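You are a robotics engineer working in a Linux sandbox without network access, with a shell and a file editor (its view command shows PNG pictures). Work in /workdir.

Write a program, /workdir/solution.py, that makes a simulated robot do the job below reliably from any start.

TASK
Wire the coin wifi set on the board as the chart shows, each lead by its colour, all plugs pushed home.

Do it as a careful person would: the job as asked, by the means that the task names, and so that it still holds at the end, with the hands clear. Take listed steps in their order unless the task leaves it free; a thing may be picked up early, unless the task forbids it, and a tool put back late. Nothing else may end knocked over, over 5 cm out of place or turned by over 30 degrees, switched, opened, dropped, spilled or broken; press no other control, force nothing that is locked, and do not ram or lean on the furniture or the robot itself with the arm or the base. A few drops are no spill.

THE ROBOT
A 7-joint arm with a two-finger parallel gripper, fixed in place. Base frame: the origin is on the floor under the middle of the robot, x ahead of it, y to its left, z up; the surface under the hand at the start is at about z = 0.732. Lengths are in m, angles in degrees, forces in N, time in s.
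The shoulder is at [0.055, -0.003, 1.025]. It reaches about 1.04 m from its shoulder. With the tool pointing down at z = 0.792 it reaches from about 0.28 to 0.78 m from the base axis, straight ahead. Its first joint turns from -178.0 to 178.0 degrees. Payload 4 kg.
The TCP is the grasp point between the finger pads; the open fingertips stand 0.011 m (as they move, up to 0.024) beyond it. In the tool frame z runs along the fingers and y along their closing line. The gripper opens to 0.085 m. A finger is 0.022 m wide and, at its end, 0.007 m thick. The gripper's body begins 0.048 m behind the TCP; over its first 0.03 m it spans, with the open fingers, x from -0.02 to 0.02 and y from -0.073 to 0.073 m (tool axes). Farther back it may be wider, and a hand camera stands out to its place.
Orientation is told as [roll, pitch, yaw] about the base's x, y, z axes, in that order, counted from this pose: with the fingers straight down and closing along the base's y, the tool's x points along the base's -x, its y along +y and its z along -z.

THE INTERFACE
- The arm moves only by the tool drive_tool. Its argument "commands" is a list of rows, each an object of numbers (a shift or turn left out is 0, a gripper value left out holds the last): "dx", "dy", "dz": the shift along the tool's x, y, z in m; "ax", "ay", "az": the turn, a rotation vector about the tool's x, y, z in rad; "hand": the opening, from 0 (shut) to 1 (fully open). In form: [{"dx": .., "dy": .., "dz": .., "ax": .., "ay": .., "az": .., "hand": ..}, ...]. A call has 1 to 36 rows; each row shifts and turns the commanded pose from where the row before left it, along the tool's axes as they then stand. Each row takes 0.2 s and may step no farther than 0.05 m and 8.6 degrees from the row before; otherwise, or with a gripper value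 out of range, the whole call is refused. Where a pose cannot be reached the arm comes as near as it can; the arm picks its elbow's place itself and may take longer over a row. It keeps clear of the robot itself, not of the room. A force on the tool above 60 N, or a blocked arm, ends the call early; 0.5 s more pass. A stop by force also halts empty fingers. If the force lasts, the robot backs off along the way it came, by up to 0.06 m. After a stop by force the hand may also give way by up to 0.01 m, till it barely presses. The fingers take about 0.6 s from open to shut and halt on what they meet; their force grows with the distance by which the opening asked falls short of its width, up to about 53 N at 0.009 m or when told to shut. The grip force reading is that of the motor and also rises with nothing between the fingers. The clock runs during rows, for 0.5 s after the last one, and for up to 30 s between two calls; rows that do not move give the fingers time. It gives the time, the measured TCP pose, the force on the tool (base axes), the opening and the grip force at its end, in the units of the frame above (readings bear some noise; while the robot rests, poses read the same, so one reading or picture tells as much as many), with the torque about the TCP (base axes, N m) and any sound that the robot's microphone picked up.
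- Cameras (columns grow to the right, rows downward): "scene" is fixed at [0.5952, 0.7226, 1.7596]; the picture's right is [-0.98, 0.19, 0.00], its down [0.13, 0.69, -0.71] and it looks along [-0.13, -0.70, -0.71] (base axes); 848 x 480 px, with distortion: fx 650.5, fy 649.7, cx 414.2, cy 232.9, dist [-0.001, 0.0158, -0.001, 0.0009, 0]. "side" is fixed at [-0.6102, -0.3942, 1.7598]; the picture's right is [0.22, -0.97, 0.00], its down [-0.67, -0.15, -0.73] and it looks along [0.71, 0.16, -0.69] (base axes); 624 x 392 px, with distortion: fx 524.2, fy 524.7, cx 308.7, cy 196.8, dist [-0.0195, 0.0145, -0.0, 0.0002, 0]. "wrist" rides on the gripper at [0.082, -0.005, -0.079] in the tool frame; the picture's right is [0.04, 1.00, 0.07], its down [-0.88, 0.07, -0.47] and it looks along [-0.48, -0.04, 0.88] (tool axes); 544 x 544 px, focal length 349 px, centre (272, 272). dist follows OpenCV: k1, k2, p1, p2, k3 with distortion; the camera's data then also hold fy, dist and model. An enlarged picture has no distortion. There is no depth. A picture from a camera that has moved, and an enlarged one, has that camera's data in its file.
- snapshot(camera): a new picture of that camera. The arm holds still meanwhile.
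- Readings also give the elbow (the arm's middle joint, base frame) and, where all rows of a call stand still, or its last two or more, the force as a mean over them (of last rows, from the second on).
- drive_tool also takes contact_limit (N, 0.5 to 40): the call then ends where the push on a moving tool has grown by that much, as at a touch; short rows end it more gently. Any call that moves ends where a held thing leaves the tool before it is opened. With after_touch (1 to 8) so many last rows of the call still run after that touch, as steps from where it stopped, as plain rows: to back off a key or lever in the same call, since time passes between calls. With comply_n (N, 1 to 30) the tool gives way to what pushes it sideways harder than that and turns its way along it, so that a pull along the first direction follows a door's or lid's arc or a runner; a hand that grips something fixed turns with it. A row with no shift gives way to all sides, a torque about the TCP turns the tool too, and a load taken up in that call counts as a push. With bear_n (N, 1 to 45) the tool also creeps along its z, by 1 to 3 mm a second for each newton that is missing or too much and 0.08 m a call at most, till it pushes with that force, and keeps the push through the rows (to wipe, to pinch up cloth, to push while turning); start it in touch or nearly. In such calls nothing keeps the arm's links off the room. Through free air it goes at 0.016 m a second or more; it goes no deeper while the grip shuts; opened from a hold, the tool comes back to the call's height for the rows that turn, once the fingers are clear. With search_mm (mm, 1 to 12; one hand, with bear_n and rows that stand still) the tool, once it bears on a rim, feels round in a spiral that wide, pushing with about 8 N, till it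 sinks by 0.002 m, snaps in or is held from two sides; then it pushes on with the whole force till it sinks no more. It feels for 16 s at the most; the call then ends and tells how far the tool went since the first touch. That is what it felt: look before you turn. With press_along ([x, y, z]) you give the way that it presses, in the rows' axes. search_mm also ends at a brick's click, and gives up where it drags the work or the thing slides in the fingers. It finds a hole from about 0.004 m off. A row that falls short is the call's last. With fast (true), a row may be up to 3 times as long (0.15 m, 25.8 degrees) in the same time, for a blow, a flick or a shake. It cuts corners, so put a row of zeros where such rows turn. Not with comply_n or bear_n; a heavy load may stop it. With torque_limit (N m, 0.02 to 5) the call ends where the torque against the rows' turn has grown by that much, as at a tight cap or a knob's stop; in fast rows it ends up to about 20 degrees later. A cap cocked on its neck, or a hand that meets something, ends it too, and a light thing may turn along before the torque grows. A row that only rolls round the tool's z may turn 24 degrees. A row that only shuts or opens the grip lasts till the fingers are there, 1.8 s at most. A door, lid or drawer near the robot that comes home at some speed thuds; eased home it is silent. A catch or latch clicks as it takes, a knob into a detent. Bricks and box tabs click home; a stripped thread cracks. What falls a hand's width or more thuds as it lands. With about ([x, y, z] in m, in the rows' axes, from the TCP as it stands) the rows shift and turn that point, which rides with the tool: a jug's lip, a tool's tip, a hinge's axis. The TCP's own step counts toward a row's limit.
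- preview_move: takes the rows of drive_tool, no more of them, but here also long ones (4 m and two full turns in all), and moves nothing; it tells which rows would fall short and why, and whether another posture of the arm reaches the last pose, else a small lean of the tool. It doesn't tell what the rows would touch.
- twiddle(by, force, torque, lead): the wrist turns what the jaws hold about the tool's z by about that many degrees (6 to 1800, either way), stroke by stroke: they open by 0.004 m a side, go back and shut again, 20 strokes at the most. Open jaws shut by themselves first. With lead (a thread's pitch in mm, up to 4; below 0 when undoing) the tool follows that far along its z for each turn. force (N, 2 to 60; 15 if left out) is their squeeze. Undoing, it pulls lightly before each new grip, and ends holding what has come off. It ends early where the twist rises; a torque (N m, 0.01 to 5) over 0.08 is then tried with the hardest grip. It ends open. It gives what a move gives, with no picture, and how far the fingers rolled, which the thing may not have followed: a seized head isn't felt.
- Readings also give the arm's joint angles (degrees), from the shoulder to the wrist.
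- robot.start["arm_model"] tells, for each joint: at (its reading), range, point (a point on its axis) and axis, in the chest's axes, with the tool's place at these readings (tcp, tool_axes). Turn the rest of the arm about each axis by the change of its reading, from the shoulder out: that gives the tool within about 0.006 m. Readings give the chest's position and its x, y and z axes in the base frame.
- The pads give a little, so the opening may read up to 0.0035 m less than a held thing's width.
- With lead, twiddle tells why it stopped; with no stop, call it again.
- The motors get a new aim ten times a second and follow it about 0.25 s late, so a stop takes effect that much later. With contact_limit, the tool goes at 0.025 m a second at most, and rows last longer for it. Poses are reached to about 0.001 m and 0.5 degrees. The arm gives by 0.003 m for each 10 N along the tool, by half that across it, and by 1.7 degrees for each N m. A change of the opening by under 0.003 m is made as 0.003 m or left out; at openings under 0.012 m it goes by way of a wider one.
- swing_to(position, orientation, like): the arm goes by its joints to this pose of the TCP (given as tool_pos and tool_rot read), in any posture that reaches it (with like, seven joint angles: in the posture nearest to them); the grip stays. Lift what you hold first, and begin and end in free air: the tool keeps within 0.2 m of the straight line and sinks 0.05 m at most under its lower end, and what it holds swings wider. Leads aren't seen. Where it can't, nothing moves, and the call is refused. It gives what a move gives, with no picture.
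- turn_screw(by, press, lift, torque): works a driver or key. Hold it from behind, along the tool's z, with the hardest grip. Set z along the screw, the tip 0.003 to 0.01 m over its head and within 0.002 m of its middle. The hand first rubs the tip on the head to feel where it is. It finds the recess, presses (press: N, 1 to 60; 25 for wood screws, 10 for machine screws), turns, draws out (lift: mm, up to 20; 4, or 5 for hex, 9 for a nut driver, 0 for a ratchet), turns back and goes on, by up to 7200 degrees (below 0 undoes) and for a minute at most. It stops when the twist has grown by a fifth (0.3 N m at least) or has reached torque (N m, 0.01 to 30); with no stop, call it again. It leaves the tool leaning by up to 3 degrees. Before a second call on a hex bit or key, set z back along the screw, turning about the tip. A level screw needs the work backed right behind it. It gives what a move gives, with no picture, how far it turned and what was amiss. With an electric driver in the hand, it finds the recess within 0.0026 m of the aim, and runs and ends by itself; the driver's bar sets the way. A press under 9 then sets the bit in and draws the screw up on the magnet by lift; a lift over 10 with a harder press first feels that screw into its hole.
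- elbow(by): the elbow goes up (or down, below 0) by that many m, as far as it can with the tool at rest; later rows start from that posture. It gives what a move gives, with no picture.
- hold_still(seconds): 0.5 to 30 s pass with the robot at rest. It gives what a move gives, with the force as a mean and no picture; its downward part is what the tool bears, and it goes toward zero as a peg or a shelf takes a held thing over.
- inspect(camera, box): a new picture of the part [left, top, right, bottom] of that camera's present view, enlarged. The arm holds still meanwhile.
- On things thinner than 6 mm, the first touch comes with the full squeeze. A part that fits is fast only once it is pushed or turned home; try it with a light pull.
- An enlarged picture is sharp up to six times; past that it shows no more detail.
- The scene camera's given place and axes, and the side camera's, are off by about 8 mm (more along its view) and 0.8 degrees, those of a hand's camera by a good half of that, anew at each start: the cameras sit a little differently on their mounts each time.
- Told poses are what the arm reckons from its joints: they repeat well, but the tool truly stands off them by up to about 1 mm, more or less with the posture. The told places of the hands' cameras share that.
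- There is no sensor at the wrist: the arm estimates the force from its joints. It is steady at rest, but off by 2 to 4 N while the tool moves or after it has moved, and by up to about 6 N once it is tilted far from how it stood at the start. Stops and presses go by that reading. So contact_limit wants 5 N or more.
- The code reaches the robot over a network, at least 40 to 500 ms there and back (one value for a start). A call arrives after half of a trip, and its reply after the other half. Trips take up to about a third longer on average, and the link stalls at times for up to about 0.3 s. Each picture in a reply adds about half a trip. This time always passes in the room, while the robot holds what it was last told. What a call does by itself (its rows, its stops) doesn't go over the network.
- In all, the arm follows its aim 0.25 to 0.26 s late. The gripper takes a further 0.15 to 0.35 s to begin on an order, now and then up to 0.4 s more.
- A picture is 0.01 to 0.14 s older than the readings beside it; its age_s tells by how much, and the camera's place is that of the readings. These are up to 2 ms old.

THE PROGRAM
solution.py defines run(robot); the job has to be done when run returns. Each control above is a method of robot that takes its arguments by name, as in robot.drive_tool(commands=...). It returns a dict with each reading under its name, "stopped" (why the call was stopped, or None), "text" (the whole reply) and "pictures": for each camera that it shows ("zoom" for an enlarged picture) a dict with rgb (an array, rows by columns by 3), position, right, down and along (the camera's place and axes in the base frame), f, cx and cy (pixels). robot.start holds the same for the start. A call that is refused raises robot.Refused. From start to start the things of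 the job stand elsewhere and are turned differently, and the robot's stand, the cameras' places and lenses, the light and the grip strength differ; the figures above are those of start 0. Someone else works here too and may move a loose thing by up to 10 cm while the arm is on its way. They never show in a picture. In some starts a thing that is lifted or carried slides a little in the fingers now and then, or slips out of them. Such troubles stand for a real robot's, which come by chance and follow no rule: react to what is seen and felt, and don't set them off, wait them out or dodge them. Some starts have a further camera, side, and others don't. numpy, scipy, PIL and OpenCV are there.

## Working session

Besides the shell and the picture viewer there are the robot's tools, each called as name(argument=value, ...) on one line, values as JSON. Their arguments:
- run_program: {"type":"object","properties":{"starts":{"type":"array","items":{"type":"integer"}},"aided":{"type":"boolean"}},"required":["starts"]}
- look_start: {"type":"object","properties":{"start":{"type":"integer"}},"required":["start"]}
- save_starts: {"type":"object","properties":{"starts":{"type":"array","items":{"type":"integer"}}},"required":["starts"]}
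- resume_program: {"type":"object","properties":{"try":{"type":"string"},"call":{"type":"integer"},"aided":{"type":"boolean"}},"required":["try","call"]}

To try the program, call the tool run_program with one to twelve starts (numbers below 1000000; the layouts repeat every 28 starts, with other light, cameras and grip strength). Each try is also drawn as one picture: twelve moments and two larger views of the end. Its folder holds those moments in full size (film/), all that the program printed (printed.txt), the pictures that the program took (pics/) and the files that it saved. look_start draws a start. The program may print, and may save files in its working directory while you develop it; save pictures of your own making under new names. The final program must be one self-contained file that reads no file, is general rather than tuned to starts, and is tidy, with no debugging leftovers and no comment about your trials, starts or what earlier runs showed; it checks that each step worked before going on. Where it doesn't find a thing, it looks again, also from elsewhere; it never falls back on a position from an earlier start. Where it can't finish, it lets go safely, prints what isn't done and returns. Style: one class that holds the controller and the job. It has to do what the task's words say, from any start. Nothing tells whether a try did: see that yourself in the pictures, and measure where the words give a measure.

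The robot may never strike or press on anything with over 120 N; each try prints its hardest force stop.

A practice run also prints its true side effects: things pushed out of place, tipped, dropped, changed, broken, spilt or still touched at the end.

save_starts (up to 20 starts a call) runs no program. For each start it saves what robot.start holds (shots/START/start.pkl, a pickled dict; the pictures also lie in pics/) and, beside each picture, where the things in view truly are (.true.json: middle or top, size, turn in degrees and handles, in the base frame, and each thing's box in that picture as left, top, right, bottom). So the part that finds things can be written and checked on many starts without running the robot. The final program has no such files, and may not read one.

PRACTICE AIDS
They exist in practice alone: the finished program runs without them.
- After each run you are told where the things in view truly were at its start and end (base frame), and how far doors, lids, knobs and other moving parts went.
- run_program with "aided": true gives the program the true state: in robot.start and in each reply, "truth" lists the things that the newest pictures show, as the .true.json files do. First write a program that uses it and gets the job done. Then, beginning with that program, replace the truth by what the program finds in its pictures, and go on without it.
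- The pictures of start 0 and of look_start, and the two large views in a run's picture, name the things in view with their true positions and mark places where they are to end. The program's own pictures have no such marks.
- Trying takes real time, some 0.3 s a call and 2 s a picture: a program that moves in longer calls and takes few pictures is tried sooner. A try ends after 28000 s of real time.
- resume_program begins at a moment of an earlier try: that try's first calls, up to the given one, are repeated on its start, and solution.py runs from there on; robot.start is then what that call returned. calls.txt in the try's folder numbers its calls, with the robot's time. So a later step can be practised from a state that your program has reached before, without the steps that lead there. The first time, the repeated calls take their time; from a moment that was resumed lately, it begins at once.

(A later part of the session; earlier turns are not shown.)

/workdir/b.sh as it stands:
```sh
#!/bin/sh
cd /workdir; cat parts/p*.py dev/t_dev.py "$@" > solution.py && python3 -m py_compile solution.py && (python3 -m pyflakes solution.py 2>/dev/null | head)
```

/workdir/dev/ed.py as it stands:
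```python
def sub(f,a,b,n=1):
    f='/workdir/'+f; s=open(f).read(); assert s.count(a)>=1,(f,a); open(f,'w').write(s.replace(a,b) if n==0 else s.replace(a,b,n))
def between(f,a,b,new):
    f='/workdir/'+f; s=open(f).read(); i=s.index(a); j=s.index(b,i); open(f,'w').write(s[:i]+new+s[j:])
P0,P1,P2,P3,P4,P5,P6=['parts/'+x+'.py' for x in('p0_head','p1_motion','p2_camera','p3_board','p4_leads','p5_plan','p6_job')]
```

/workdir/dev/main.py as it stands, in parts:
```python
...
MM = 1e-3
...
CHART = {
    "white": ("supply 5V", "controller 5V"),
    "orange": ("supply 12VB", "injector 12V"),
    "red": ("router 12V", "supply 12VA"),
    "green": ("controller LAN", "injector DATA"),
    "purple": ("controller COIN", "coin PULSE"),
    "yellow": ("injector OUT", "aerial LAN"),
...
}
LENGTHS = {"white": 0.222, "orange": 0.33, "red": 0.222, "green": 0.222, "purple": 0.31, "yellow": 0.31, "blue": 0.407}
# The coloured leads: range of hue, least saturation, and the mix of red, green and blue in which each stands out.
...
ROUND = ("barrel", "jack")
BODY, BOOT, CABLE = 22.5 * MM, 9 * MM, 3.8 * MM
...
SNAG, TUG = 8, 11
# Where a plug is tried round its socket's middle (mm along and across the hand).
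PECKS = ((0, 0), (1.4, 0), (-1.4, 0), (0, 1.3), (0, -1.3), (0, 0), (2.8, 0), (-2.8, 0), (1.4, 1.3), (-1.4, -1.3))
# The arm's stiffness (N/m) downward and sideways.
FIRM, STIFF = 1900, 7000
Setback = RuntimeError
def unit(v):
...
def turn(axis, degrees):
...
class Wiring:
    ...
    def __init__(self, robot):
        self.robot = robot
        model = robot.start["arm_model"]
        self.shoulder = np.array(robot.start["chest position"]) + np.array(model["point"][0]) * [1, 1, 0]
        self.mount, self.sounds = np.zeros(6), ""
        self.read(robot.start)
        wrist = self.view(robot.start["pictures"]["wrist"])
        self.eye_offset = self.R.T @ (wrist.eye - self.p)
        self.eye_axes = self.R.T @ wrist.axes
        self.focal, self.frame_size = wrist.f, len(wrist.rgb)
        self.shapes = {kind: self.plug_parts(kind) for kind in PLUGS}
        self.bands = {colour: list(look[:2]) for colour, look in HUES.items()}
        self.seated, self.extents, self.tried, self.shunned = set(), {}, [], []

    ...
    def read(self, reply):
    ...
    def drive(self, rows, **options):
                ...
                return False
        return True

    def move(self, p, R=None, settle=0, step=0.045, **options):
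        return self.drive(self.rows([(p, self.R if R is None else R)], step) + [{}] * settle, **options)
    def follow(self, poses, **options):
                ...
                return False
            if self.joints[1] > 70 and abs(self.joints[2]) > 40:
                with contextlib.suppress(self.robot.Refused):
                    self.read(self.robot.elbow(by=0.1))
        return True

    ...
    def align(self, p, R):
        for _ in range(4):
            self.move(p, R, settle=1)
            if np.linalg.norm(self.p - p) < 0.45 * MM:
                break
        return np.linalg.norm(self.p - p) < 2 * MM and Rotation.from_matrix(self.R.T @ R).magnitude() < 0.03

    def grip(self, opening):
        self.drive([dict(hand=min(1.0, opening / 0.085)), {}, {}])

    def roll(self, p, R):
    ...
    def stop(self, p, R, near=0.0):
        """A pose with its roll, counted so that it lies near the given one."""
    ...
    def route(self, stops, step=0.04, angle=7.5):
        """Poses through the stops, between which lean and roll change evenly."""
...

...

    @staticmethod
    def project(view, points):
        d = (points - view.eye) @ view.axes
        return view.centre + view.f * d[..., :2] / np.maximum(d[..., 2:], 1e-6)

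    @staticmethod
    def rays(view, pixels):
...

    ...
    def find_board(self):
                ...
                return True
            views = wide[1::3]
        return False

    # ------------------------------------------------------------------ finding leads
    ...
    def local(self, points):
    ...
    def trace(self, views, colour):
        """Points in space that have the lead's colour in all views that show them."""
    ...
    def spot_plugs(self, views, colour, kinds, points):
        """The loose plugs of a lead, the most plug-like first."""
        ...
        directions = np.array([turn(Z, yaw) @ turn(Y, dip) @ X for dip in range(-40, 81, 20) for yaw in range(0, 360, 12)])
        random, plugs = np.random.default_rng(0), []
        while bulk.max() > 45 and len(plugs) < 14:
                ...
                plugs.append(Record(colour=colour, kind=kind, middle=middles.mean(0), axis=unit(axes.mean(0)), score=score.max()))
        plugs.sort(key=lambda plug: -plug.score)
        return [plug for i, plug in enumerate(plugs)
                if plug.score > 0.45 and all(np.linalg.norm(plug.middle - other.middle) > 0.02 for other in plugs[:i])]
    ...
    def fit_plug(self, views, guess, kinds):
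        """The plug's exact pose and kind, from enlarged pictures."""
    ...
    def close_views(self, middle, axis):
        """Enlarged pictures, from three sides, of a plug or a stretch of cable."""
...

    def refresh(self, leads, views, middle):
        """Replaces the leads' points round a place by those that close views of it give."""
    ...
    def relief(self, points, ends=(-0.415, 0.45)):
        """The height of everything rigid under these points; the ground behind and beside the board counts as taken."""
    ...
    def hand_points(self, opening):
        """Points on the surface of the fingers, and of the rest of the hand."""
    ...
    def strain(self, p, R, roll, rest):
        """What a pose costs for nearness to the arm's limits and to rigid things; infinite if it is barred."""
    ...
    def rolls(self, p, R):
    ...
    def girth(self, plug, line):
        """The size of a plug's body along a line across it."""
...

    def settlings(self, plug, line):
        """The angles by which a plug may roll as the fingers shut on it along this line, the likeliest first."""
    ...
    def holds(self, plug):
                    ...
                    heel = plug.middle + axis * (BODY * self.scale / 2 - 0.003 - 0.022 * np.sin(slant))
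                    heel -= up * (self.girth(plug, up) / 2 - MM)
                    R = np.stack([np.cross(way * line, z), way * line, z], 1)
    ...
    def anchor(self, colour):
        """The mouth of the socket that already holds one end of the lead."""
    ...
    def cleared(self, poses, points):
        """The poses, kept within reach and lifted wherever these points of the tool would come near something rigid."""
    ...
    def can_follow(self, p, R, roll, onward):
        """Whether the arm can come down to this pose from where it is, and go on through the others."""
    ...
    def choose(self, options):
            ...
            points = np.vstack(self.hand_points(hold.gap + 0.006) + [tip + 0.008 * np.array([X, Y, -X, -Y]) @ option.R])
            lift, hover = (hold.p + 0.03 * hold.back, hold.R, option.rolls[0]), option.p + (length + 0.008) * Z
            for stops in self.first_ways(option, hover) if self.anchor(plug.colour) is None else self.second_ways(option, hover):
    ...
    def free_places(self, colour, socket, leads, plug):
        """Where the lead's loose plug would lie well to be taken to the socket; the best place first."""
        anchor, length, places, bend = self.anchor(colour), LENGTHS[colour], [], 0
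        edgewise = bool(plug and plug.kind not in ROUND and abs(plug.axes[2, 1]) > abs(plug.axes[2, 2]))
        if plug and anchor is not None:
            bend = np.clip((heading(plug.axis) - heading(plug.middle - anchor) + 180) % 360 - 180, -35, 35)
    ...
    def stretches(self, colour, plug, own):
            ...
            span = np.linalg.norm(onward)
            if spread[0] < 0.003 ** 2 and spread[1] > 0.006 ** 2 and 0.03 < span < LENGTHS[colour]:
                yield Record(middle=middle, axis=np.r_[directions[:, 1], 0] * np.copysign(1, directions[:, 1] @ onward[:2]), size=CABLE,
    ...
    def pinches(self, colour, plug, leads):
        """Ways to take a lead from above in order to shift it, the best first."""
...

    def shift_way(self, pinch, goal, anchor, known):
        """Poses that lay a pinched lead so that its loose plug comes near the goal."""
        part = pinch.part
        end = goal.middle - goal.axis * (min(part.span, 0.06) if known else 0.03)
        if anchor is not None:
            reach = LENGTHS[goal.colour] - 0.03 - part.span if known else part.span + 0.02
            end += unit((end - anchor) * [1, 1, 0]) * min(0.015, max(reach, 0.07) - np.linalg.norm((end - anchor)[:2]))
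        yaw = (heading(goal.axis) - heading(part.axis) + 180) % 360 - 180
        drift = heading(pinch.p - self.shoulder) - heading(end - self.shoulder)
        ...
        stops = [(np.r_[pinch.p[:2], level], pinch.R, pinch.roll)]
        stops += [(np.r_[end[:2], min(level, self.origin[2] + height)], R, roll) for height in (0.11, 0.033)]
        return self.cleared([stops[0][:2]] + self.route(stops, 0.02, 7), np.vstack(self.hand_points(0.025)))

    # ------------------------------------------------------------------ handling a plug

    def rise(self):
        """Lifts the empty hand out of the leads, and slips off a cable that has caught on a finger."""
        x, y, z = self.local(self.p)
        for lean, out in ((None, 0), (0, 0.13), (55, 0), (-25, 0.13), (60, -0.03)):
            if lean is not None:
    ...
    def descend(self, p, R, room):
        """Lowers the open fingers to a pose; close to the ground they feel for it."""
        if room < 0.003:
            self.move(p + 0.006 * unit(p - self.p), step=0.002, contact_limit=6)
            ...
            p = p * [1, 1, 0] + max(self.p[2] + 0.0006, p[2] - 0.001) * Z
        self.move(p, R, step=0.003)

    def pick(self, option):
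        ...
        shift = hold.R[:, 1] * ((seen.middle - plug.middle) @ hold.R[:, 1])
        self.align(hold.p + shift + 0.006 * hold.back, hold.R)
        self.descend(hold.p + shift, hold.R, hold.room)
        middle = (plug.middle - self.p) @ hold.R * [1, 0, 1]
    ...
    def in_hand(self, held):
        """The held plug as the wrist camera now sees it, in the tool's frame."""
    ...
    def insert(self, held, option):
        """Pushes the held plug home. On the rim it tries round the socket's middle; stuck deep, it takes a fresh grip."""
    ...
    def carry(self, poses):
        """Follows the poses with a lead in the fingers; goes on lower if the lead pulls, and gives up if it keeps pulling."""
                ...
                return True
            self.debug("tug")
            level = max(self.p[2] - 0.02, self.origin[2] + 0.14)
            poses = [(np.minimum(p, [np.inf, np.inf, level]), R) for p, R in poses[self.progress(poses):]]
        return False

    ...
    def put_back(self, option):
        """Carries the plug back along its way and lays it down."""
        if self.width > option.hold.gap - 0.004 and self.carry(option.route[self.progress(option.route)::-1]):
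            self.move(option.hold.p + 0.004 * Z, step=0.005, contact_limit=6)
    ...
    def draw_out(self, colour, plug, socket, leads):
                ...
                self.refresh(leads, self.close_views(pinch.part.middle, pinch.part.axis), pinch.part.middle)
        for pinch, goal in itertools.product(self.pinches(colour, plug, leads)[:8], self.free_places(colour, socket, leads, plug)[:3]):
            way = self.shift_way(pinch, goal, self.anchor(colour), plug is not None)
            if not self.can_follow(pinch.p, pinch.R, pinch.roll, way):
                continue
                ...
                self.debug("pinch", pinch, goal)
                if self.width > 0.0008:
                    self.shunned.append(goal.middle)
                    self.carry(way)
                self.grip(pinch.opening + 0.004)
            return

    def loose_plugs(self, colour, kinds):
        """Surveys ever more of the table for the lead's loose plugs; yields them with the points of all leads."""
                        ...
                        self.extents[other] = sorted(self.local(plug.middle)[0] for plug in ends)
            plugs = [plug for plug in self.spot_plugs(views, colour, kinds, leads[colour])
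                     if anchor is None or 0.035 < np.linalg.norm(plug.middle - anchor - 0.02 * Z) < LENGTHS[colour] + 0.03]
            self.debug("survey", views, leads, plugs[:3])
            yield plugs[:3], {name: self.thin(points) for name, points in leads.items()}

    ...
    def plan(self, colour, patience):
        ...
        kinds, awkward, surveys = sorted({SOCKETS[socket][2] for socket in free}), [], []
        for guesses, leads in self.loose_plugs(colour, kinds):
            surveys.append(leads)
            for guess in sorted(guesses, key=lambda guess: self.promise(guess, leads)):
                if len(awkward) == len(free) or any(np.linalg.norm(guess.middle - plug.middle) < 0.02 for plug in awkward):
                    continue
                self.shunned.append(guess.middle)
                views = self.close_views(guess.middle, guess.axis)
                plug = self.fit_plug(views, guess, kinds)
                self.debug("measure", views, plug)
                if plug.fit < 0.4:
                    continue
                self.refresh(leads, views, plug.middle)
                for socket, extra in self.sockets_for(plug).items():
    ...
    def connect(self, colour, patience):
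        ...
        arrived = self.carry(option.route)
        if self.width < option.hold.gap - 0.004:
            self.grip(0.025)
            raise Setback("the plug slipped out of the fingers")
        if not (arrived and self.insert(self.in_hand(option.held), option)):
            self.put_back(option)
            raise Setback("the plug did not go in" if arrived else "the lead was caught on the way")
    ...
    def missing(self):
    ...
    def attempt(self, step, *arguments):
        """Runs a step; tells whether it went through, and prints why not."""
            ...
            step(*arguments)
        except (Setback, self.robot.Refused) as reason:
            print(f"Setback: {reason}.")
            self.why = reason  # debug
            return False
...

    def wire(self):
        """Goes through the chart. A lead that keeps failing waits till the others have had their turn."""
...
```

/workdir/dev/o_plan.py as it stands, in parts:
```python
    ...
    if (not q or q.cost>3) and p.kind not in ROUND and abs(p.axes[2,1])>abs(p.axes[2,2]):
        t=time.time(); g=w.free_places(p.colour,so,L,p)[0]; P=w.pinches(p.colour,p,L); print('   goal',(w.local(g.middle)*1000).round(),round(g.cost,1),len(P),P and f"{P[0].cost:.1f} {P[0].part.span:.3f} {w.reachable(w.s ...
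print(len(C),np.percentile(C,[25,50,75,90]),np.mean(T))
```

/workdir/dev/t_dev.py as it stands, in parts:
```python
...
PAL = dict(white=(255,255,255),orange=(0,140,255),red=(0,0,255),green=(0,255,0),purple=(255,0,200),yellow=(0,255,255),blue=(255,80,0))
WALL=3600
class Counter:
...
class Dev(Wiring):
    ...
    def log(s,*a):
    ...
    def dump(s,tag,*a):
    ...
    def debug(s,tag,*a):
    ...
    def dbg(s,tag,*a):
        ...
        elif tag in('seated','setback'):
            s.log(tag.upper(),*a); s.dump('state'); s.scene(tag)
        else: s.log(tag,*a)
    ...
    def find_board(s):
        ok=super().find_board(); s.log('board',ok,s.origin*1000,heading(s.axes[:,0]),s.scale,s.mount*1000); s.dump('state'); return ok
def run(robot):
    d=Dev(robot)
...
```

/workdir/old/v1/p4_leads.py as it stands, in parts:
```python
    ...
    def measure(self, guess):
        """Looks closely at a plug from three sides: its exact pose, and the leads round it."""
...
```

```bash
cd /workdir && ./lg 015_start15 220 232 250; ./lg 015_start15 615 665 220 | sed 's/TRUE.*//'; ./lg 015_start15 900 1035 200 | sed 's/TRUE.*//' | grep -v survey; ./lg 015_start1 320 395 200 | sed 's/TRUE.*//'| grep -v survey;  ./lg 015_start12 80 103 200 | grep -v survey
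```

```text
221 measure white usb-c [-235.9 -125.2 4.4] yaw -62 pitch 0 roll -4 fit 0.71 TRUE err [0.5 -0 0.5] yaw -0.0 tilt 0.2 (90)
223 plan controller 5V 2 cost 2.50 slant 66 clutter 0.4 open 21 room 0.3 rolls [-4.3 -10.8] swerve 0 n 26 cam B yz -0.07
226 REFUSED swing_to it found no way there; nothing moved
227 REACH row 6 (row 6: joint 6 at its end; short by 0.006 m and 3.0 degrees) [-5.5, 69.9, -17.6, 15.3, 9.4, 116.7, -5.2]
231 pre 0.76 [-0.1 -0.2 0 ]
617 survey 3 green rj45 [92.2 -84.7 23.2] yaw -99 pitch -30 score 0.94 | green rj45 [87.8 -26.8 68.8] yaw 102 pitch 40 score 0.51 | green rj45 [94.9 -42.3 55.1] yaw 50 pitch 32 score 0.51
626 measure green rj45 [92 -84.1 20 ] yaw -102 pitch -42 roll -29 fit 0.80 
627 plan injector DATA 30 cost 0.41 slant 57 clutter 0.0 open 24 room 0.9 rolls [15.4 1.5] swerve 0 n 22 cam B yz -0.49
633 SETBACK green the hand can't be turned to the plug
646 survey 3 green rj45 [91.2 -84.7 24.5] yaw -105 pitch -31 score 0.92 | green rj45 [88.3 -33 64.4] yaw 107 pitch 38 score 0.50 | green rj45 [15.9 18.6 62.4] yaw 58 pitch -71 score 0.47
655 measure green rj45 [92.1 -84.2 20.2] yaw -102 pitch -41 roll -29 fit 0.82 
656 plan injector DATA 38 cost 1.24 slant 45 clutter 0.0 open 28 room 15.5 rolls [-0.9 1.5] swerve 0 n 19 cam B yz -0.19
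665 pre 0.89 [0 0.1 0.1]
903 wiggle 17
908 heard drive_tool snap
908 wiggle 30
915 press 1.4:-0 2.3:4 3.4:4 4.9:7 6.1:9 6.1:14 6.9:18 6.9:21 9.4:20 9.3:24 9.4:30 9.4:34 15.0:29 14.9:32 top [-0 0.2 0.1 4.3] end [-0.1 1.5 -0.2 1.6] 1
918 REACH row 2 (row 2: joint 4 at its end; short by 0.034 m and 0.0 degrees) [-94.8, 104.5, -85.3, 145.0, -11.7, -86.9, 101.1]
918 SEATED yellow
920 REACH row 1 (row 1: joint 4 at its end; short by 0.028 m and 6.0 degrees) [-94.5, 102.0, -85.1, 145.0, -13.4, -86.8, 99.3]
921 elbow [-94.5, 102.0, -85.1, 145.0, -13.4, -86.8, 99.3] [-93.1, 89.6, -73.9, 145.0, -9.8, -82.5, 83.0]
922 REACH row 1 (row 1: joint 4 at its end; short by 0.022 m and 4.0 degrees) [-93.5, 94.7, -85.2, 145.0, -19.8, -86.2, 94.1]
923 elbow [-93.5, 94.7, -85.2, 145.0, -19.8, -86.2, 94.1] [-92.1, 82.7, -74.2, 145.1, -15.9, -80.5, 78.8]
941 measure yellow rj45 [229.9 -191.7 11.3] yaw -109 pitch -12 roll 76 fit 0.82 
941 plan aerial LAN 6 NONE best 3.4
949 pinch cost 0.1 w 0.5 [240.3 -161.4 19.1] span 0.033 goal [72.7 -210 8 ] -147 2.0
951 SETBACK yellow its plug did not lie so that it could be taken
973 measure yellow rj45 [232.2 -192.5 11.8] yaw -105 pitch -12 roll 75 fit 0.73 
973 plan aerial LAN 6 NONE best 5.1
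990 pinch cost 0.9 w 0.8 [242.7 -135.8 26.8] span 0.06 goal [72.7 -210 8 ] -147 2.0
992 SETBACK yellow its plug did not lie so that it could be taken
1014 measure yellow rj45 [232.3 -192.5 11.8] yaw -106 pitch -13 roll 75 fit 0.80 
1015 plan aerial LAN 6 cost 4.36 slant 36 clutter 0.8 open 21 room 3.9 rolls [177.6 112 ] swerve -90 n 24 cam A yz -0.15
1026 pre 0.92 [-0.6 -0 -0.2]
1029 grip w 18.5 gap 12.0 dp [-0.1 -0.4 -0.2] [2.8 3.1 0 ]
1031 REACH row 5 (row 5: joint 6, 7 at its end; short by 0.008 m and 0.0 degrees) [-48.4, 58.4, 0.0, 45.6, 5.7, 117.6, 175.5]
1031 SETBACK yellow the plug is not properly in the fingers
325 measure orange barrel [111.9 -86.9 9.5] yaw -44 pitch -22 roll 5 fit 0.79 
326 plan injector 12V 50 cost 2.50 slant 57 clutter 1.9 open 16 room 1.3 rolls [44.2 19.4] swerve 0 n 25 cam B yz 0.65
335 pre 0.57 [-0.4 -0.6 -0.1]
342 grip w 0.0 gap 10.6 dp [0.1 -0.4 0.7] [0.8 0.3 3.7]
344 SETBACK orange the plug is not properly in the fingers
374 measure orange barrel [124.4 -80.6 9.1] yaw -28 pitch -22 roll 4 fit 0.74 
375 plan injector 12V 51 cost 2.41 slant 51 clutter 1.3 open 16 room 0.3 rolls [58.6 19.3] swerve 0 n 25 cam B yz 0.66
384 pre 0.48 [-0.4 -0.8 -0.1]
391 grip w 0.0 gap 10.6 dp [-2.7 1.1 3 ] [0.6 1.1 8.2]
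393 SETBACK orange the plug is not properly in the fingers
86 measure white usb-a [157.1 -183.3 4.7] yaw -169 pitch -3 roll -3 fit 0.68 TRUE err [0.3 -0.4 -1.2] yaw 0.4 tilt 0.2 (87)
87 plan supply 5V 18 cost 2.77 slant 48 clutter 2.7 open 25 room 0.7 rolls [-51.2 -14.7] swerve 0 n 48 cam B yz -0.05
93 pre 0.70 [-0.1 0.1 0 ]
100 grip w 17.6 gap 15.7 dp [0.2 0 0.1] [-1.7 -1.6 -0.6]
102 SETBACK white the plug is not properly in the fingers
```

```bash
cd /workdir/dev && python3 - <<'E'
from ed import *
sub(P0,'''    "orange": ("supply 12VB", "injector 12V"),
    "red": ("router 12V", "supply 12VA"),
''','''    "red": ("router 12V", "supply 12VA"),
    "orange": ("supply 12VB", "injector 12V"),
''')
sub(P0,'''LENGTHS = {''','''# The leads that a lead has to wait for, since it would stand in the way to their sockets.
AFTER = {"green": ("white", "orange"), "yellow": ("orange",), "blue": ("white", "red", "orange")}
LENGTHS = {''')
sub(P0,'''PECKS = ((0, 0), (1.4, 0), (-1.4, 0), (0, 1.3), (0, -1.3), (0, 0), (2.8, 0), (-2.8, 0), (1.4, 1.3), (-1.4, -1.3))''',
'''PECKS = ((0, 0), (1.4, 0), (-1.4, 0), (0, 1.3), (0, -1.3), (0, 0), (2.8, 0), (-2.8, 0),
         (1.4, 1.8), (-1.4, -1.8), (-1.4, 1.8), (1.4, -1.8))''')
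sub(P0,'''self.mount, self.sounds = np.zeros(6), ""''','''self.mount, self.sounds, self.shut = np.zeros(6), "", False''')
sub(P1,'''            if self.joints[1] > 70 and abs(self.joints[2]) > 40:
                with contextlib.suppress(self.robot.Refused):
                    self.read(self.robot.elbow(by=0.1))
''','''            for low in (70, 78, 78):
                if self.joints[1] > low and abs(self.joints[2]) > 40:
                    with contextlib.suppress(self.robot.Refused):
                        self.read(self.robot.elbow(by=0.1))
''')
sub(P1,'''        for _ in range(4):
            self.move(p, R, settle=1)
            if np.linalg.norm(self.p - p) < 0.45 * MM:
''','''        """Creeps to a pose nearby, unless something is in the way; tells whether it got there."""
        for _ in range(4):
            if not self.move(p, R, settle=1, contact_limit=10) or np.linalg.norm(self.p - p) < 0.45 * MM:
''')
sub(P1,'''    def grip(self, opening):
''','''    def grip(self, opening):
        self.shut = opening == 0
''')
sub(P3,'''                return True
            views = wide[1::3]
        return False''','''                return
            views = wide[1::3]
        raise Setback("the board was not found")''')
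sub(P4,'''        plugs.sort(key=lambda plug: -plug.score)
''','''        if anchor is not None:
            plugs = [plug for plug in plugs if 0.035 < np.linalg.norm(plug.middle - anchor - 0.02 * Z) < LENGTHS[colour] + 0.03]
        plugs.sort(key=lambda plug: -plug.score)
''')
sub(P4,'''        random, plugs = np.random.default_rng(0), []''','''        random, anchor, plugs = np.random.default_rng(0), self.anchor(colour), []''')
sub(P6,'''            plugs = [plug for plug in self.spot_plugs(views, colour, kinds, leads[colour])
                     if anchor is None or 0.035 < np.linalg.norm(plug.middle - anchor - 0.02 * Z) < LENGTHS[colour] + 0.03]
            self.debug("survey", views, leads, plugs[:3])
            yield plugs[:3], {''','''            plugs = self.spot_plugs(views, colour, kinds, leads[colour])[:3]
            self.debug("survey", views, leads, plugs)
            yield plugs, {''')
sub(P4,'''    def refresh(self, leads, views, middle):''','''    def measure(self, guess, kinds):
        """The exact pose of the plug at or near a guessed place, with the close views that show it."""
        for _ in range(2):
            views = self.close_views(guess.middle, guess.axis)
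            plug = self.fit_plug(views, guess, kinds)
            if plug.fit < 0.6:
                for other in self.spot_plugs(views, guess.colour, kinds, self.trace(views, guess.colour))[:1]:
                    plug = max(plug, self.fit_plug(views, other, kinds), key=lambda plug: plug.fit)
            self.debug("measure", views, plug)
            if plug.fit < 0.35:
                return None, views
            if np.linalg.norm(plug.middle - guess.middle) < 0.025:
                break
            guess = plug
        return plug, views

    def refresh(self, leads, views, middle):''')
sub(P6,'''                views = self.close_views(guess.middle, guess.axis)
                plug = self.fit_plug(views, guess, kinds)
                self.debug("measure", views, plug)
                if plug.fit < 0.4:
                    continue
''','''                plug, views = self.measure(guess, kinds)
                if not plug or known(plug):
                    continue
''')
sub(P6,'''any(np.linalg.norm(guess.middle - plug.middle) < 0.02 for plug in awkward):''','''known(guess):''')
sub(P6,'''        for guesses, leads in self.loose_plugs(colour, kinds):''','''
        def known(plug):
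            return any(np.linalg.norm(plug.middle - other.middle) < 0.02 for other in awkward)

        for guesses, leads in self.loose_plugs(colour, kinds):''')
# planning
sub(P5,'''heel -= up * (self.girth(plug, up) / 2 - MM)''','''heel -= up * min(self.girth(plug, up) / 2 - MM, 5 * MM)''')
sub(P5,'''(hold.p + 0.03 * hold.back, hold.R, option.rolls[0])''','''(hold.p + 0.03 * Z, hold.R, option.rolls[0])''')
sub(P5,'''    def settlings(self, plug, line):''','''    @staticmethod
    def edgewise(plug):
        return bool(plug and plug.kind not in ROUND and abs(plug.axes[2, 1]) > abs(plug.axes[2, 2]))

    def settlings(self, plug, line):''')
sub(P5,'''        anchor, length, places, bend = self.anchor(colour), LENGTHS[colour], [], 0
        edgewise = bool(plug and plug.kind not in ROUND and abs(plug.axes[2, 1]) > abs(plug.axes[2, 2]))
''','''        anchor, length, edgewise, places, bend = self.anchor(colour), LENGTHS[colour], self.edgewise(plug), [], 0
''')
sub(P5,'''            if spread[0] < 0.003 ** 2 and spread[1] > 0.006 ** 2 and 0.03 < span < LENGTHS[colour]:''',
'''            behind = not plug or span > 0.06 or onward @ plug.axis > 0.02
            if behind and spread[0] < 0.003 ** 2 and spread[1] > 0.006 ** 2 and 0.03 < span < LENGTHS[colour]:''')
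sub(P5,'''    def shift_way(self, pinch, goal, anchor, known):
        """Poses that lay a pinched lead so that its loose plug comes near the goal."""
        part = pinch.part
''','''    def shift_way(self, pinch, goal, known, tip_over):
        """Poses that lay a pinched lead so that its loose plug comes near the goal, if asked tipped onto its broad side."""
        part, anchor, (fingers, rest) = pinch.part, self.anchor(goal.colour), self.hand_points(0.025)
''')
between(P5,'''        stops += [(np.r_[end[:2], min(level''','''self.hand_points(0.025)))''','''        stops += [(np.r_[end[:2], min(level, self.origin[2] + height)], R, roll) for height in (0.11, 0.033)]
        if tip_over and part.span < 0.045:
            tipped = [self.stop(stops[-1][0], R @ turn(X, angle), roll) for angle in (48, -48)]
            stops += sorted((stop for stop in tipped if self.strain(*stop, rest) < 5), key=lambda stop: self.strain(*stop, rest))[:1]
        return self.cleared([stops[0][:2]] + self.route(stops, 0.02, 7), np.vstack([fingers, rest]))@@''')
sub(P5,'@@self.hand_points(0.025)))','')
# job
sub(P6,'''        x, y, z = self.local(self.p)
        for lean, out in''','''        if self.shut:
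            self.move(np.r_[self.p[:2], self.relief(self.p[None])[0] + 0.05], contact_limit=6)
            self.grip(0.025)
        x, y, z = self.local(self.p)
        for lean, out in''')
sub(P6,'''"""Lifts the empty hand out of the leads, and slips off''','''"""Sets down what is still held, lifts the hand out of the leads, and slips off''')
between(P6,'''        if room < 0.003:''','''        self.move(p, R, step=0.003)''','''        feel = room < 0.003
        self.move(p + 0.006 * feel * unit(p - self.p), step=0.002, contact_limit=6)
        if self.p[2] > p[2] + 0.0035:
            raise Setback("something lies under the fingers")
        self.move(np.r_[p[:2], max(self.p[2] + 0.0006, p[2] - 0.001)] if feel else p, R, step=0.003, contact_limit=10)@@''')
sub(P6,'@@        self.move(p, R, step=0.003)','')
sub(P6,'''        self.align(hold.p + shift + 0.006 * hold.back, hold.R)
''','''        if not self.align(hold.p + shift + 0.006 * hold.back, hold.R):
            raise Setback("something lies under the fingers")
''')
sub(P6,'''            self.debug("tug")
''','''            self.debug("tug")
            if "left the tool" in self.reply["stopped"]:
                break
''')
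sub(P6,'''        if self.width > option.hold.gap - 0.004 and self.carry(option.route''','''        if self.carry(option.route''')
sub(P6,'''        if self.width < option.hold.gap - 0.004:
            self.grip(0.025)
            raise Setback("the plug slipped out of the fingers")
        if not (arrived and self.insert(self.in_hand(option.held), option)):
''','''        if self.width < CABLE:
            self.grip(0.025)
            raise Setback("the plug slipped out of the fingers")
        if not (arrived and self.width > option.hold.gap - 0.004 and self.insert(self.in_hand(option.held), option)):
''')
between(P6,'''        for pinch, goal in itertools.product(''','''            if not self.can_follow(pinch''','''        tip_over = self.edgewise(plug) and (self.anchor(colour) is None or len(self.tried) > 0)
        for pinch, goal in itertools.product(self.pinches(colour, plug, leads)[:8], self.free_places(colour, socket, leads, plug)[:3]):
            way = self.shift_way(pinch, goal, plug is not None, tip_over)
''')
sub(P6,'''                if self.width > 0.0008:
                    self.shunned.append(goal.middle)
                    self.carry(way)
                self.grip(pinch.opening + 0.004)
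''','''                self.shunned.append(goal.middle)
                self.carry(way)
                self.grip(pinch.opening + 0.004)
                self.move(self.p - 0.03 * self.R[:, 2], contact_limit=SNAG)
''')
sub(P6,'''except (Setback, self.robot.Refused) as reason:''','''except (Setback, ValueError, IndexError, cv2.error, self.robot.Refused) as reason:''')
sub(P6,'''self.why = reason  # debug''','''self.why = reason if isinstance(reason, Setback) else "EXC " + traceback.format_exc().replace("\\n", " ")  # debug''')
between(P6,'''    def wire(self):''','''def run(robot):''','''    def next_lead(self, setbacks):
        """The first unfinished lead of the chart; one that keeps failing waits till others have had their turn."""
        waiting = [colour for colour, _ in self.missing() if setbacks[colour] < 25]
        rounds = {colour: max(setbacks[other] // 5 for other in waiting if other in (colour, *AFTER.get(colour, ())))
                  for colour in waiting}
        return min(rounds, key=rounds.get, default=None)

    def wire(self):
        """Goes through the chart, and looks the plugs over at the end and whenever one was heard to come out."""
        setbacks, in_a_row = dict.fromkeys(CHART, 0), dict.fromkeys(CHART, 0)
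        while colour := self.next_lead(setbacks):
            done = self.attempt(self.connect, colour, min(3 + 0.6 * in_a_row[colour], 7))
            in_a_row[colour] = 0 if done else in_a_row[colour] + 1
            setbacks[colour] += not done
            self.attempt(self.rise)
            self.debug(*(("seated", colour) if done else ("setback", colour, self.why)))
            if "pop" in self.sounds or not self.missing():
                count = len(self.seated)
                any(self.attempt(self.check_sockets) for _ in range(2))
                setbacks[colour] += 3 * (len(self.seated) < count)

    def work(self):
        if any(self.attempt(self.find_board) for _ in range(2)):
            self.wire()
        for colour, socket in self.missing():
            print(f"Not done: the {colour} lead is not in {socket}.")


''')
sub('dev/t_dev.py','WALL=3600','WALL=4800')
sub('dev/t_dev.py',"ok=super().find_board(); s.log('board',ok,","super().find_board(); s.log('board',True,")
sub('dev/t_dev.py',"; s.dump('state'); return ok","; s.dump('state')")
sub('dev/o_plan.py','w.shift_way(P[0],g,w.anchor(p.colour),True)','w.shift_way(P[0],g,True,True)')
E
cd .. && ./b.sh && python3 --version && cd dev && python3 o_plan.py 015_start1 015_start15 | sed 's/np.float..//g'
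```

```text
Python 3.13.15
start1 0326 orange [112. -87.   9.] injector 12V 50 prev 1 2.5 h0.5 c1.9 r44,19 B sw0 n25 b0.0
start1 0944 yellow [ 122. -114.    5.] aerial LAN 1 prev 1 4.1 h0.8 c0.0 r136,-142 A sw0 n72 b0.0
start1 0962 yellow [465. -71.   6.] aerial LAN 0 prev 0 None b0.0
start1 1024 yellow [216. -98.   7.] aerial LAN 3 prev 1 7.2 h1.4 c1.3 r-64,126 A sw-90 n38 b0.0
   goal [  75. -179.    8.] 2.2 52 0.7 0.032 True 4.7
start1 1034 yellow [-126. -160.   12.] injector OUT 14 prev 1 2.6 h0.0 c0.0 r-72,114 B sw90 n61 b0.0
start1 1100 yellow [ -21. -263.    6.] aerial LAN 8 prev 1 2.9 h0.7 c0.0 r172,126 A sw-90 n34 b0.0
start1 1173 blue [-115. -212.    6.] router LAN 0 prev 0 None b0.0
   goal [   6. -160.    8.] 4.1 265 0.2 0.041 True 5.6
start1 1182 blue [  45. -161.    8.] router LAN 0 prev 0 None b0.0
   goal [   6. -160.    8.] 4.1 200 0.2 0.040 True 5.8
start1 1241 blue [  81. -228.    7.] router LAN 0 prev 0 None b0.0
   goal [   6. -160.    8.] 4.1 233 0.2 0.033 True 6.2
start1 1250 blue [ 195. -158.    8.] router LAN 0 prev 0 None b0.0
   goal [   6. -160.    8.] 4.1 153 0.3 0.031 True 6.4
start1 1287 blue [ 159. -149.    8.] router LAN 0 prev 0 None b0.0
   goal [   6. -160.    8.] 4.1 122 0.2 0.034 True 4.6
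start1 1360 blue [-157. -196.    7.] router LAN 0 prev 0 None b0.0
   goal [   6. -160.    8.] 4.1 214 0.2 0.026 True 5.9
start1 1369 blue [-223. -173.    8.] router LAN 0 prev 0 None b0.3
   goal [   6. -160.    8.] 4.1 156 0.3 0.032 True 5.9
start1 1405 blue [-219. -243.    6.] router LAN 0 prev 0 None b0.0
   goal [   6. -160.    8.] 4.1 141 0.2 0.026 True 4.6
start1 1414 blue [   3. -208.    7.] router LAN 0 prev 0 None b0.0
   goal [   6. -160.    8.] 4.1 235 0.2 0.031 True 4.9
start1 1468 blue [  21. -209.    7.] router LAN 0 prev 0 None b0.0
   goal [   6. -160.    8.] 4.1 248 0.3 0.030 True 6.2
start1 1477 blue [ 145. -167.    7.] router LAN 0 prev 0 None b0.0
   goal [   6. -160.    8.] 4.1 205 0.2 0.031 True 6.4
start15 0087 white [ 288. -107.    4.] controller 5V 0 prev 0 None b0.0
start15 0096 white [ 32. -86.   4.] supply 5V 0 prev 0 None b1.7
start15 0223 white [-236. -125.    4.] controller 5V 2 prev 3 3.4 h0.5 c0.4 r-4,-11 B sw0 n27 b0.7
start15 0941 yellow [ 230. -192.   11.] aerial LAN 8 prev 1 3.3 h0.7 c0.4 r175,112 A sw-90 n28 b0.0
   goal [  73. -210.    8.] 2.0 251 0.1 0.033 True 23.9
start15 0973 yellow [ 232. -192.   12.] aerial LAN 6 prev 1 4.1 h0.7 c1.0 r178,112 A sw-90 n28 b0.0
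   goal [  73. -210.    8.] 2.0 265 0.1 0.033 True 19.2
start15 1015 yellow [ 232. -192.   12.] aerial LAN 6 prev 1 3.7 h0.7 c0.6 r178,112 A sw-90 n28 b0.0
   goal [  73. -210.    8.] 2.0 267 0.1 0.033 True 18.7
51 [0.428 1.915 9.    9.   ] 0.48642903215744915
```

run_program(starts=[37,38,39,41,42,46,47,49,50])

```text
start 37: the simulator could not run this start; take another

start 38: the simulator could not run this start; take another

start 39: the simulator could not run this start; take another

start 41: the simulator could not run this start; take another

start 42: the simulator could not run this start; take another

start 46: the simulator could not run this start; take another

start 47: the simulator could not run this start; take another

start 49: the simulator could not run this start; take another

start 50: the simulator could not run this start; take another
```

```bash
cd /workdir; ls runs | tail -12; df -h /workdir /tmp | cat; du -sh runs; free -m; for d in runs/016*; do echo $d; ls $d | wc -l; tail -2 $d/log.txt | cut -c1-150; done
```

```text
012_start12
013_start4
014_start12
015_start1
015_start12
015_start15
015_start2
015_start20
015_start3
015_start6
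015_start7
015_start8
Filesystem      Size  Used Avail Use% Mounted on
/dev/vda        252G   15G   67G  19% /
/dev/vda        252G   15G   67G  19% /
13G	runs
               total        used        free      shared  buff/cache   available
Mem:            3984         399        3260          13         591        3585
Swap:              0           0           0
runs/016*
0ls: cannot access 'runs/016*': No such file or directory
tail: cannot open 'runs/016*/log.txt' for reading: No such file or directory
```

run_program(starts=[65,66,67,69,70,74,75,77])

```text
start 65: the program ran to its end; ended at 1673 s after 976 calls; force stops 0; side effects: none; picture: runs/017_start65/film.png
truly, at the start (base frame, m): blue lead middle [0.355, -0.443, 0.742]; blue plug middle [0.529, -0.299, 0.745], turned -50.0 degrees; blue plug middle [0.182, -0.59, 0.745], turned 130.0 degrees; red lead middle [0.531, -0.262, 0.742]; red plug middle [0.639, -0.188, 0.745], turned -55.0 degrees; red plug middle [0.424, -0.337, 0.745], turned 125.0 degrees; yellow lead middle [0.218, -0.494, 0.742]; yellow plug middle [0.338, -0.372, 0.745], turned -73.0 degrees; yellow plug middle [0.098, -0.62, 0.745], turned 118.0 degrees; orange lead middle [0.439, -0.362, 0.744]; orange plug middle [0.531, -0.205, 0.745], turned -39.0 degrees; orange plug middle [0.317, -0.499, 0.745], turned 129.0 degrees; white lead middle [0.153, -0.525, 0.742]; white plug middle [0.206, -0.422, 0.744], turned -11.0 degrees; white plug middle [0.047, -0.583, 0.743], turned 96.0 degrees; green lead middle [0.524, -0.177, 0.742]
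truly, at the end (base frame, m): blue lead middle [0.634, -0.394, 0.858]; blue plug middle [0.494, -0.432, 0.787], turned 38.0 degrees; blue plug middle [0.716, -0.273, 0.789], turned 37.0 degrees; red lead middle [0.659, -0.351, 0.857]; red plug middle [0.668, -0.31, 0.791], turned 16.0 degrees; red plug middle [0.614, -0.356, 0.8], turned 34.0 degrees; yellow lead middle [0.297, -0.613, 0.86]; yellow plug middle [0.348, -0.544, 0.787], turned 37.0 degrees; yellow plug middle [0.193, -0.661, 0.793], turned 39.0 degrees; orange lead middle [0.496, -0.506, 0.861]; orange plug middle [0.551, -0.405, 0.8], turned 21.0 degrees; orange plug middle [0.393, -0.568, 0.789], turned 102.0 degrees; white lead middle [0.569, -0.438, 0.85]; white plug middle [0.583, -0.38, 0.8], turned 38.0 degrees; white plug middle [0.512, -0.476, 0.79], turned 40.0 degrees; green lead middle [0.447, -0.5, 0.831]
seated 14

start 66: the program ran to its end; ended at 2690 s after 2387 calls; force stops 0; side effects: none; picture: runs/017_start66/film.png
truly, at the start (base frame, m): blue lead middle [0.574, 0.103, 0.741]; blue plug middle [0.562, 0.317, 0.744], turned 22.0 degrees; blue plug middle [0.605, -0.112, 0.744], turned -170.0 degrees; red lead middle [0.599, 0.273, 0.741]; red plug middle [0.574, 0.402, 0.744], turned 11.0 degrees; red plug middle [0.624, 0.144, 0.744], turned -169.0 degrees; yellow lead middle [0.651, -0.149, 0.741]; yellow plug middle [0.643, 0.027, 0.744], turned -4.0 degrees; yellow plug middle [0.698, -0.318, 0.744], turned -158.0 degrees; orange lead middle [0.465, 0.161, 0.741]; orange plug middle [0.409, 0.327, 0.744], turned 33.0 degrees; orange plug middle [0.438, -0.016, 0.744], turned 162.0 degrees; white lead middle [0.564, -0.154, 0.741];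 white plug middle [0.525, -0.03, 0.743], turned 3.0 degrees; white plug middle [0.606, -0.273, 0.742], turned 175.0 degrees; green lead middle [0.496, 0.254, 0.742]
truly, at the end (base frame, m): blue lead middle [0.689, 0.286, 0.867]; blue plug middle [0.632, 0.41, 0.788], turned 102.0 degrees; blue plug middle [0.673, 0.139, 0.787], turned 102.0 degrees; red lead middle [0.599, 0.273, 0.741]; red plug middle [0.574, 0.402, 0.744], turned 11.0 degrees; red plug middle [0.624, 0.144, 0.744], turned -169.0 degrees; yellow lead middle [0.748, -0.123, 0.862]; yellow plug middle [0.706, -0.042, 0.787], turned 100.0 degrees; yellow plug middle [0.739, -0.233, 0.792], turned 100.0 degrees; orange lead middle [0.744, 0.107, 0.862]; orange plug middle [0.675, 0.202, 0.8], turned 95.0 degrees; orange plug middle [0.749, -0.013, 0.788], turned 114.0 degrees; white lead middle [0.714, 0.2, 0.851]; white plug middle [0.667, 0.242, 0.8], turned 100.0 degrees; white plug middle [0.721, 0.137, 0.79], turned 103.0 degrees; green lead middle [0.718, 0.058, 0.828]
seated 12

start 67: the program ran to its end; ended at 2243 s after 1192 calls; force stops 0; side effects: none; picture: runs/017_start67/film.png
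truly, at the start (base frame, m): blue lead middle [0.419, -0.46, 0.737]; blue plug middle [0.602, -0.325, 0.74], turned -53.0 degrees; blue plug middle [0.236, -0.593, 0.74], turned 126.0 degrees; red lead middle [0.551, -0.364, 0.737]; red plug middle [0.663, -0.294, 0.739], turned -58.0 degrees; red plug middle [0.44, -0.435, 0.739], turned 122.0 degrees; yellow lead middle [0.193, -0.526, 0.737]; yellow plug middle [0.328, -0.478, 0.74], turned -109.0 degrees; yellow plug middle [0.136, -0.666, 0.74], turned 139.0 degrees; orange lead middle [0.522, -0.241, 0.736]; orange plug middle [0.66, -0.142, 0.739], turned -30.0 degrees; orange plug middle [0.362, -0.317, 0.739], turned 130.0 degrees; white lead middle [0.134, -0.533, 0.736]; white plug middle [0.229, -0.441, 0.738], turned -56.0 degrees; white plug middle [0.047, -0.627, 0.738], turned 119.0 degrees; green lead middle [0.533, -0.209, 0.738]
truly, at the end (base frame, m): blue lead middle [0.652, -0.43, 0.851]; blue plug middle [0.509, -0.462, 0.783], turned 35.0 degrees; blue plug middle [0.737, -0.31, 0.785], turned 36.0 degrees; red lead middle [0.684, -0.381, 0.849]; red plug middle [0.632, -0.39, 0.796], turned 82.0 degrees; red plug middle [0.685, -0.347, 0.787], turned 27.0 degrees; yellow lead middle [0.313, -0.651, 0.838]; yellow plug middle [0.358, -0.571, 0.783], turned 37.0 degrees; yellow plug middle [0.2, -0.682, 0.789], turned 37.0 degrees; orange lead middle [0.511, -0.542, 0.856]; orange plug middle [0.565, -0.438, 0.796], turned 25.0 degrees; orange plug middle [0.404, -0.597, 0.785], turned 55.0 degrees; white lead middle [0.583, -0.476, 0.847]; white plug middle [0.599, -0.414, 0.797], turned 38.0 degrees; white plug middle [0.527, -0.508, 0.786], turned 34.0 degrees; green lead middle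 [0.446, -0.521, 0.85]
seated 14

start 69: the program ran to its end; ended at 1759 s after 1268 calls; force stops 0; side effects: none; picture: runs/017_start69/film.png
truly, at the start (base frame, m): blue lead middle [0.496, -0.235, 0.738]; blue plug middle [0.643, -0.062, 0.741], turned -42.0 degrees; blue plug middle [0.361, -0.416, 0.741], turned 142.0 degrees; red lead middle [0.575, -0.148, 0.739]; red plug middle [0.616, -0.025, 0.74], turned -9.0 degrees; red plug middle [0.517, -0.266, 0.74], turned 149.0 degrees; yellow lead middle [0.321, -0.503, 0.738]; yellow plug middle [0.435, -0.368, 0.741], turned -40.0 degrees; yellow plug middle [0.207, -0.639, 0.741], turned 140.0 degrees; orange lead middle [0.505, -0.132, 0.738]; orange plug middle [0.586, 0.03, 0.74], turned -17.0 degrees; orange plug middle [0.403, -0.283, 0.74], turned 159.0 degrees; white lead middle [0.335, -0.403, 0.738]; white plug middle [0.377, -0.289, 0.739], turned 6.0 degrees; white plug middle [0.237, -0.481, 0.739], turned 108.0 degrees; green lead middle [0.496, -0.078, 0.738]
truly, at the end (base frame, m): blue lead middle [0.68, -0.209, 0.864]; blue plug middle [0.727, -0.09, 0.785], turned -126.0 degrees; blue plug middle [0.559, -0.306, 0.783], turned 54.0 degrees; red lead middle [0.698, -0.178, 0.851]; red plug middle [0.692, -0.14, 0.786], turned 68.0 degrees; red plug middle [0.654, -0.199, 0.796], turned 48.0 degrees; yellow lead middle [0.426, -0.542, 0.855]; yellow plug middle [0.336, -0.611, 0.788], turned 54.0 degrees; yellow plug middle [0.451, -0.455, 0.783], turned 53.0 degrees; orange lead middle [0.589, -0.379, 0.848]; orange plug middle [0.607, -0.263, 0.796], turned 66.0 degrees; orange plug middle [0.501, -0.465, 0.784], turned 64.0 degrees; white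 lead middle [0.632, -0.296, 0.847]; white plug middle [0.63, -0.231, 0.796], turned 54.0 degrees; white plug middle [0.59, -0.342, 0.786], turned 56.0 degrees; green lead middle [0.524, -0.388, 0.848]
seated 14

start 70: the program ran to its end; ended at 1997 s after 1281 calls; force stops 0; side effects: none; picture: runs/017_start70/film.png
truly, at the start (base frame, m): blue lead middle [0.417, -0.413, 0.729]; blue plug middle [0.559, -0.236, 0.732], turned -39.0 degrees; blue plug middle [0.275, -0.591, 0.732], turned 142.0 degrees; red lead middle [0.528, -0.237, 0.729]; red plug middle [0.603, -0.128, 0.731], turned -35.0 degrees; red plug middle [0.453, -0.345, 0.731], turned 145.0 degrees; yellow lead middle [0.292, -0.574, 0.729]; yellow plug middle [0.428, -0.46, 0.732], turned -55.0 degrees; yellow plug middle [0.182, -0.707, 0.732], turned 129.0 degrees; orange lead middle [0.368, -0.331, 0.73]; orange plug middle [0.51, -0.221, 0.731], turned -60.0 degrees; orange plug middle [0.253, -0.446, 0.733], turned 152.0 degrees; white lead middle [0.194, -0.628, 0.729]; white plug middle [0.241, -0.505, 0.73], turned -21.0 degrees; white plug middle [0.147, -0.749, 0.73], turned 159.0 degrees; green lead middle [0.448, -0.184, 0.729]
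truly, at the end (base frame, m): blue lead middle [0.64, -0.387, 0.841]; blue plug middle [0.508, -0.452, 0.775], turned 49.0 degrees; blue plug middle [0.695, -0.252, 0.777], turned 49.0 degrees; red lead middle [0.655, -0.338, 0.846]; red plug middle [0.653, -0.301, 0.779], turned 32.0 degrees; red plug middle [0.611, -0.354, 0.789], turned 49.0 degrees; yellow lead middle [0.316, -0.643, 0.85]; yellow plug middle [0.257, -0.736, 0.781], turned -131.0 degrees; yellow plug middle [0.385, -0.592, 0.775], turned 48.0 degrees; orange lead middle [0.516, -0.533, 0.796]; orange plug middle [0.557, -0.416, 0.789], turned 66.0 degrees; orange plug middle [0.436, -0.608, 0.777], turned 33.0 degrees; white lead middle [0.581, -0.451, 0.838]; white plug middle [0.585, -0.385, 0.789], turned 49.0 degrees; white plug middle [0.536, -0.493, 0.778], turned 49.0 degrees; green lead middle [0.475, -0.526, 0.822]
seated 14

start 74: the simulator could not run this start; take another

start 75: the program ran to its end; ended at 2248 s after 1705 calls; force stops 1, the hardest at 60 N; side effects: none; picture: runs/017_start75/film.png
truly, at the start (base frame, m): blue lead middle [0.393, -0.375, 0.729]; blue plug middle [0.559, -0.22, 0.732], turned -45.0 degrees; blue plug middle [0.228, -0.531, 0.732], turned 136.0 degrees; red lead middle [0.53, -0.238, 0.731]; red plug middle [0.575, -0.133, 0.731], turned -16.0 degrees; red plug middle [0.424, -0.304, 0.732], turned 111.0 degrees; yellow lead middle [0.264, -0.475, 0.731]; yellow plug middle [0.376, -0.344, 0.732], turned -43.0 degrees; yellow plug middle [0.173, -0.604, 0.733], turned -180.0 degrees; orange lead middle [0.49, -0.213, 0.731]; orange plug middle [0.638, -0.102, 0.732], turned -50.0 degrees; orange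 plug middle [0.342, -0.321, 0.731], turned 111.0 degrees; white lead middle [0.128, -0.5, 0.729]; white plug middle [0.241, -0.44, 0.73], turned -57.0 degrees; white plug middle [0.017, -0.558, 0.73], turned 131.0 degrees; green lead middle [0.443, -0.108, 0.729]
truly, at the end (base frame, m): blue lead middle [0.622, -0.343, 0.856]; blue plug middle [0.689, -0.228, 0.777], turned 43.0 degrees; blue plug middle [0.483, -0.408, 0.775], turned 44.0 degrees; red lead middle [0.648, -0.304, 0.831]; red plug middle [0.596, -0.321, 0.789], turned 139.0 degrees; red plug middle [0.642, -0.272, 0.779], turned 33.0 degrees; yellow lead middle [0.302, -0.624, 0.836]; yellow plug middle [0.347, -0.536, 0.775], turned 43.0 degrees; yellow plug middle [0.205, -0.666, 0.781], turned 43.0 degrees; orange lead middle [0.465, -0.466, 0.811]; orange plug middle [0.396, -0.556, 0.777], turned -100.0 degrees; orange plug middle [0.535, -0.378, 0.789], turned 36.0 degrees; white lead middle [0.555, -0.411, 0.842]; white plug middle [0.566, -0.349, 0.789], turned 43.0 degrees; white plug middle [0.507, -0.452, 0.778], turned 41.0 degrees; green lead middle [0.439, -0.49, 0.831]
seated 14

start 77: the program ran to its end; ended at 1879 s after 1075 calls; force stops 0; side effects: none; picture: runs/017_start77/film.png
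truly, at the start (base frame, m): blue lead middle [0.465, -0.262, 0.731]; blue plug middle [0.608, -0.087, 0.733], turned -41.0 degrees; blue plug middle [0.332, -0.445, 0.733], turned 142.0 degrees; red lead middle [0.503, -0.133, 0.73]; red plug middle [0.576, -0.03, 0.732], turned -25.0 degrees; red plug middle [0.398, -0.208, 0.732], turned 121.0 degrees; yellow lead middle [0.347, -0.39, 0.732]; yellow plug middle [0.492, -0.297, 0.734], turned -59.0 degrees; yellow plug middle [0.241, -0.521, 0.733], turned 158.0 degrees; orange lead middle [0.538, -0.153, 0.73]; orange plug middle [0.689, -0.047, 0.732], turned -55.0 degrees; orange plug middle [0.386, -0.259, 0.732], turned 125.0 degrees; white lead middle [0.191, -0.461, 0.729]; white plug middle [0.269, -0.366, 0.731], turned -57.0 degrees; white plug middle [0.196, -0.572, 0.731], turned -152.0 degrees; green lead middle [0.528, 0.016, 0.73]
truly, at the end (base frame, m): blue lead middle [0.705, -0.221, 0.847]; blue plug middle [0.577, -0.285, 0.774], turned 49.0 degrees; blue plug middle [0.765, -0.085, 0.776], turned 50.0 degrees; red lead middle [0.724, -0.181, 0.836]; red plug middle [0.725, -0.131, 0.777], turned 58.0 degrees; red plug middle [0.68, -0.187, 0.787], turned -5.0 degrees; yellow lead middle [0.42, -0.506, 0.847]; yellow plug middle [0.327, -0.567, 0.779], turned 48.0 degrees; yellow plug middle [0.456, -0.422, 0.774], turned 50.0 degrees; orange lead middle [0.597, -0.359, 0.844]; orange plug middle [0.629, -0.245, 0.787], turned 47.0 degrees; orange plug middle [0.504, -0.437, 0.776], turned 73.0 degrees; white lead middle [0.651, -0.28, 0.837]; white plug middle [0.655, -0.216, 0.787], turned 51.0 degrees; white plug middle [0.604, -0.324, 0.777], turned 51.0 degrees; green lead middle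 [0.545, -0.361, 0.828]
seated 14
```

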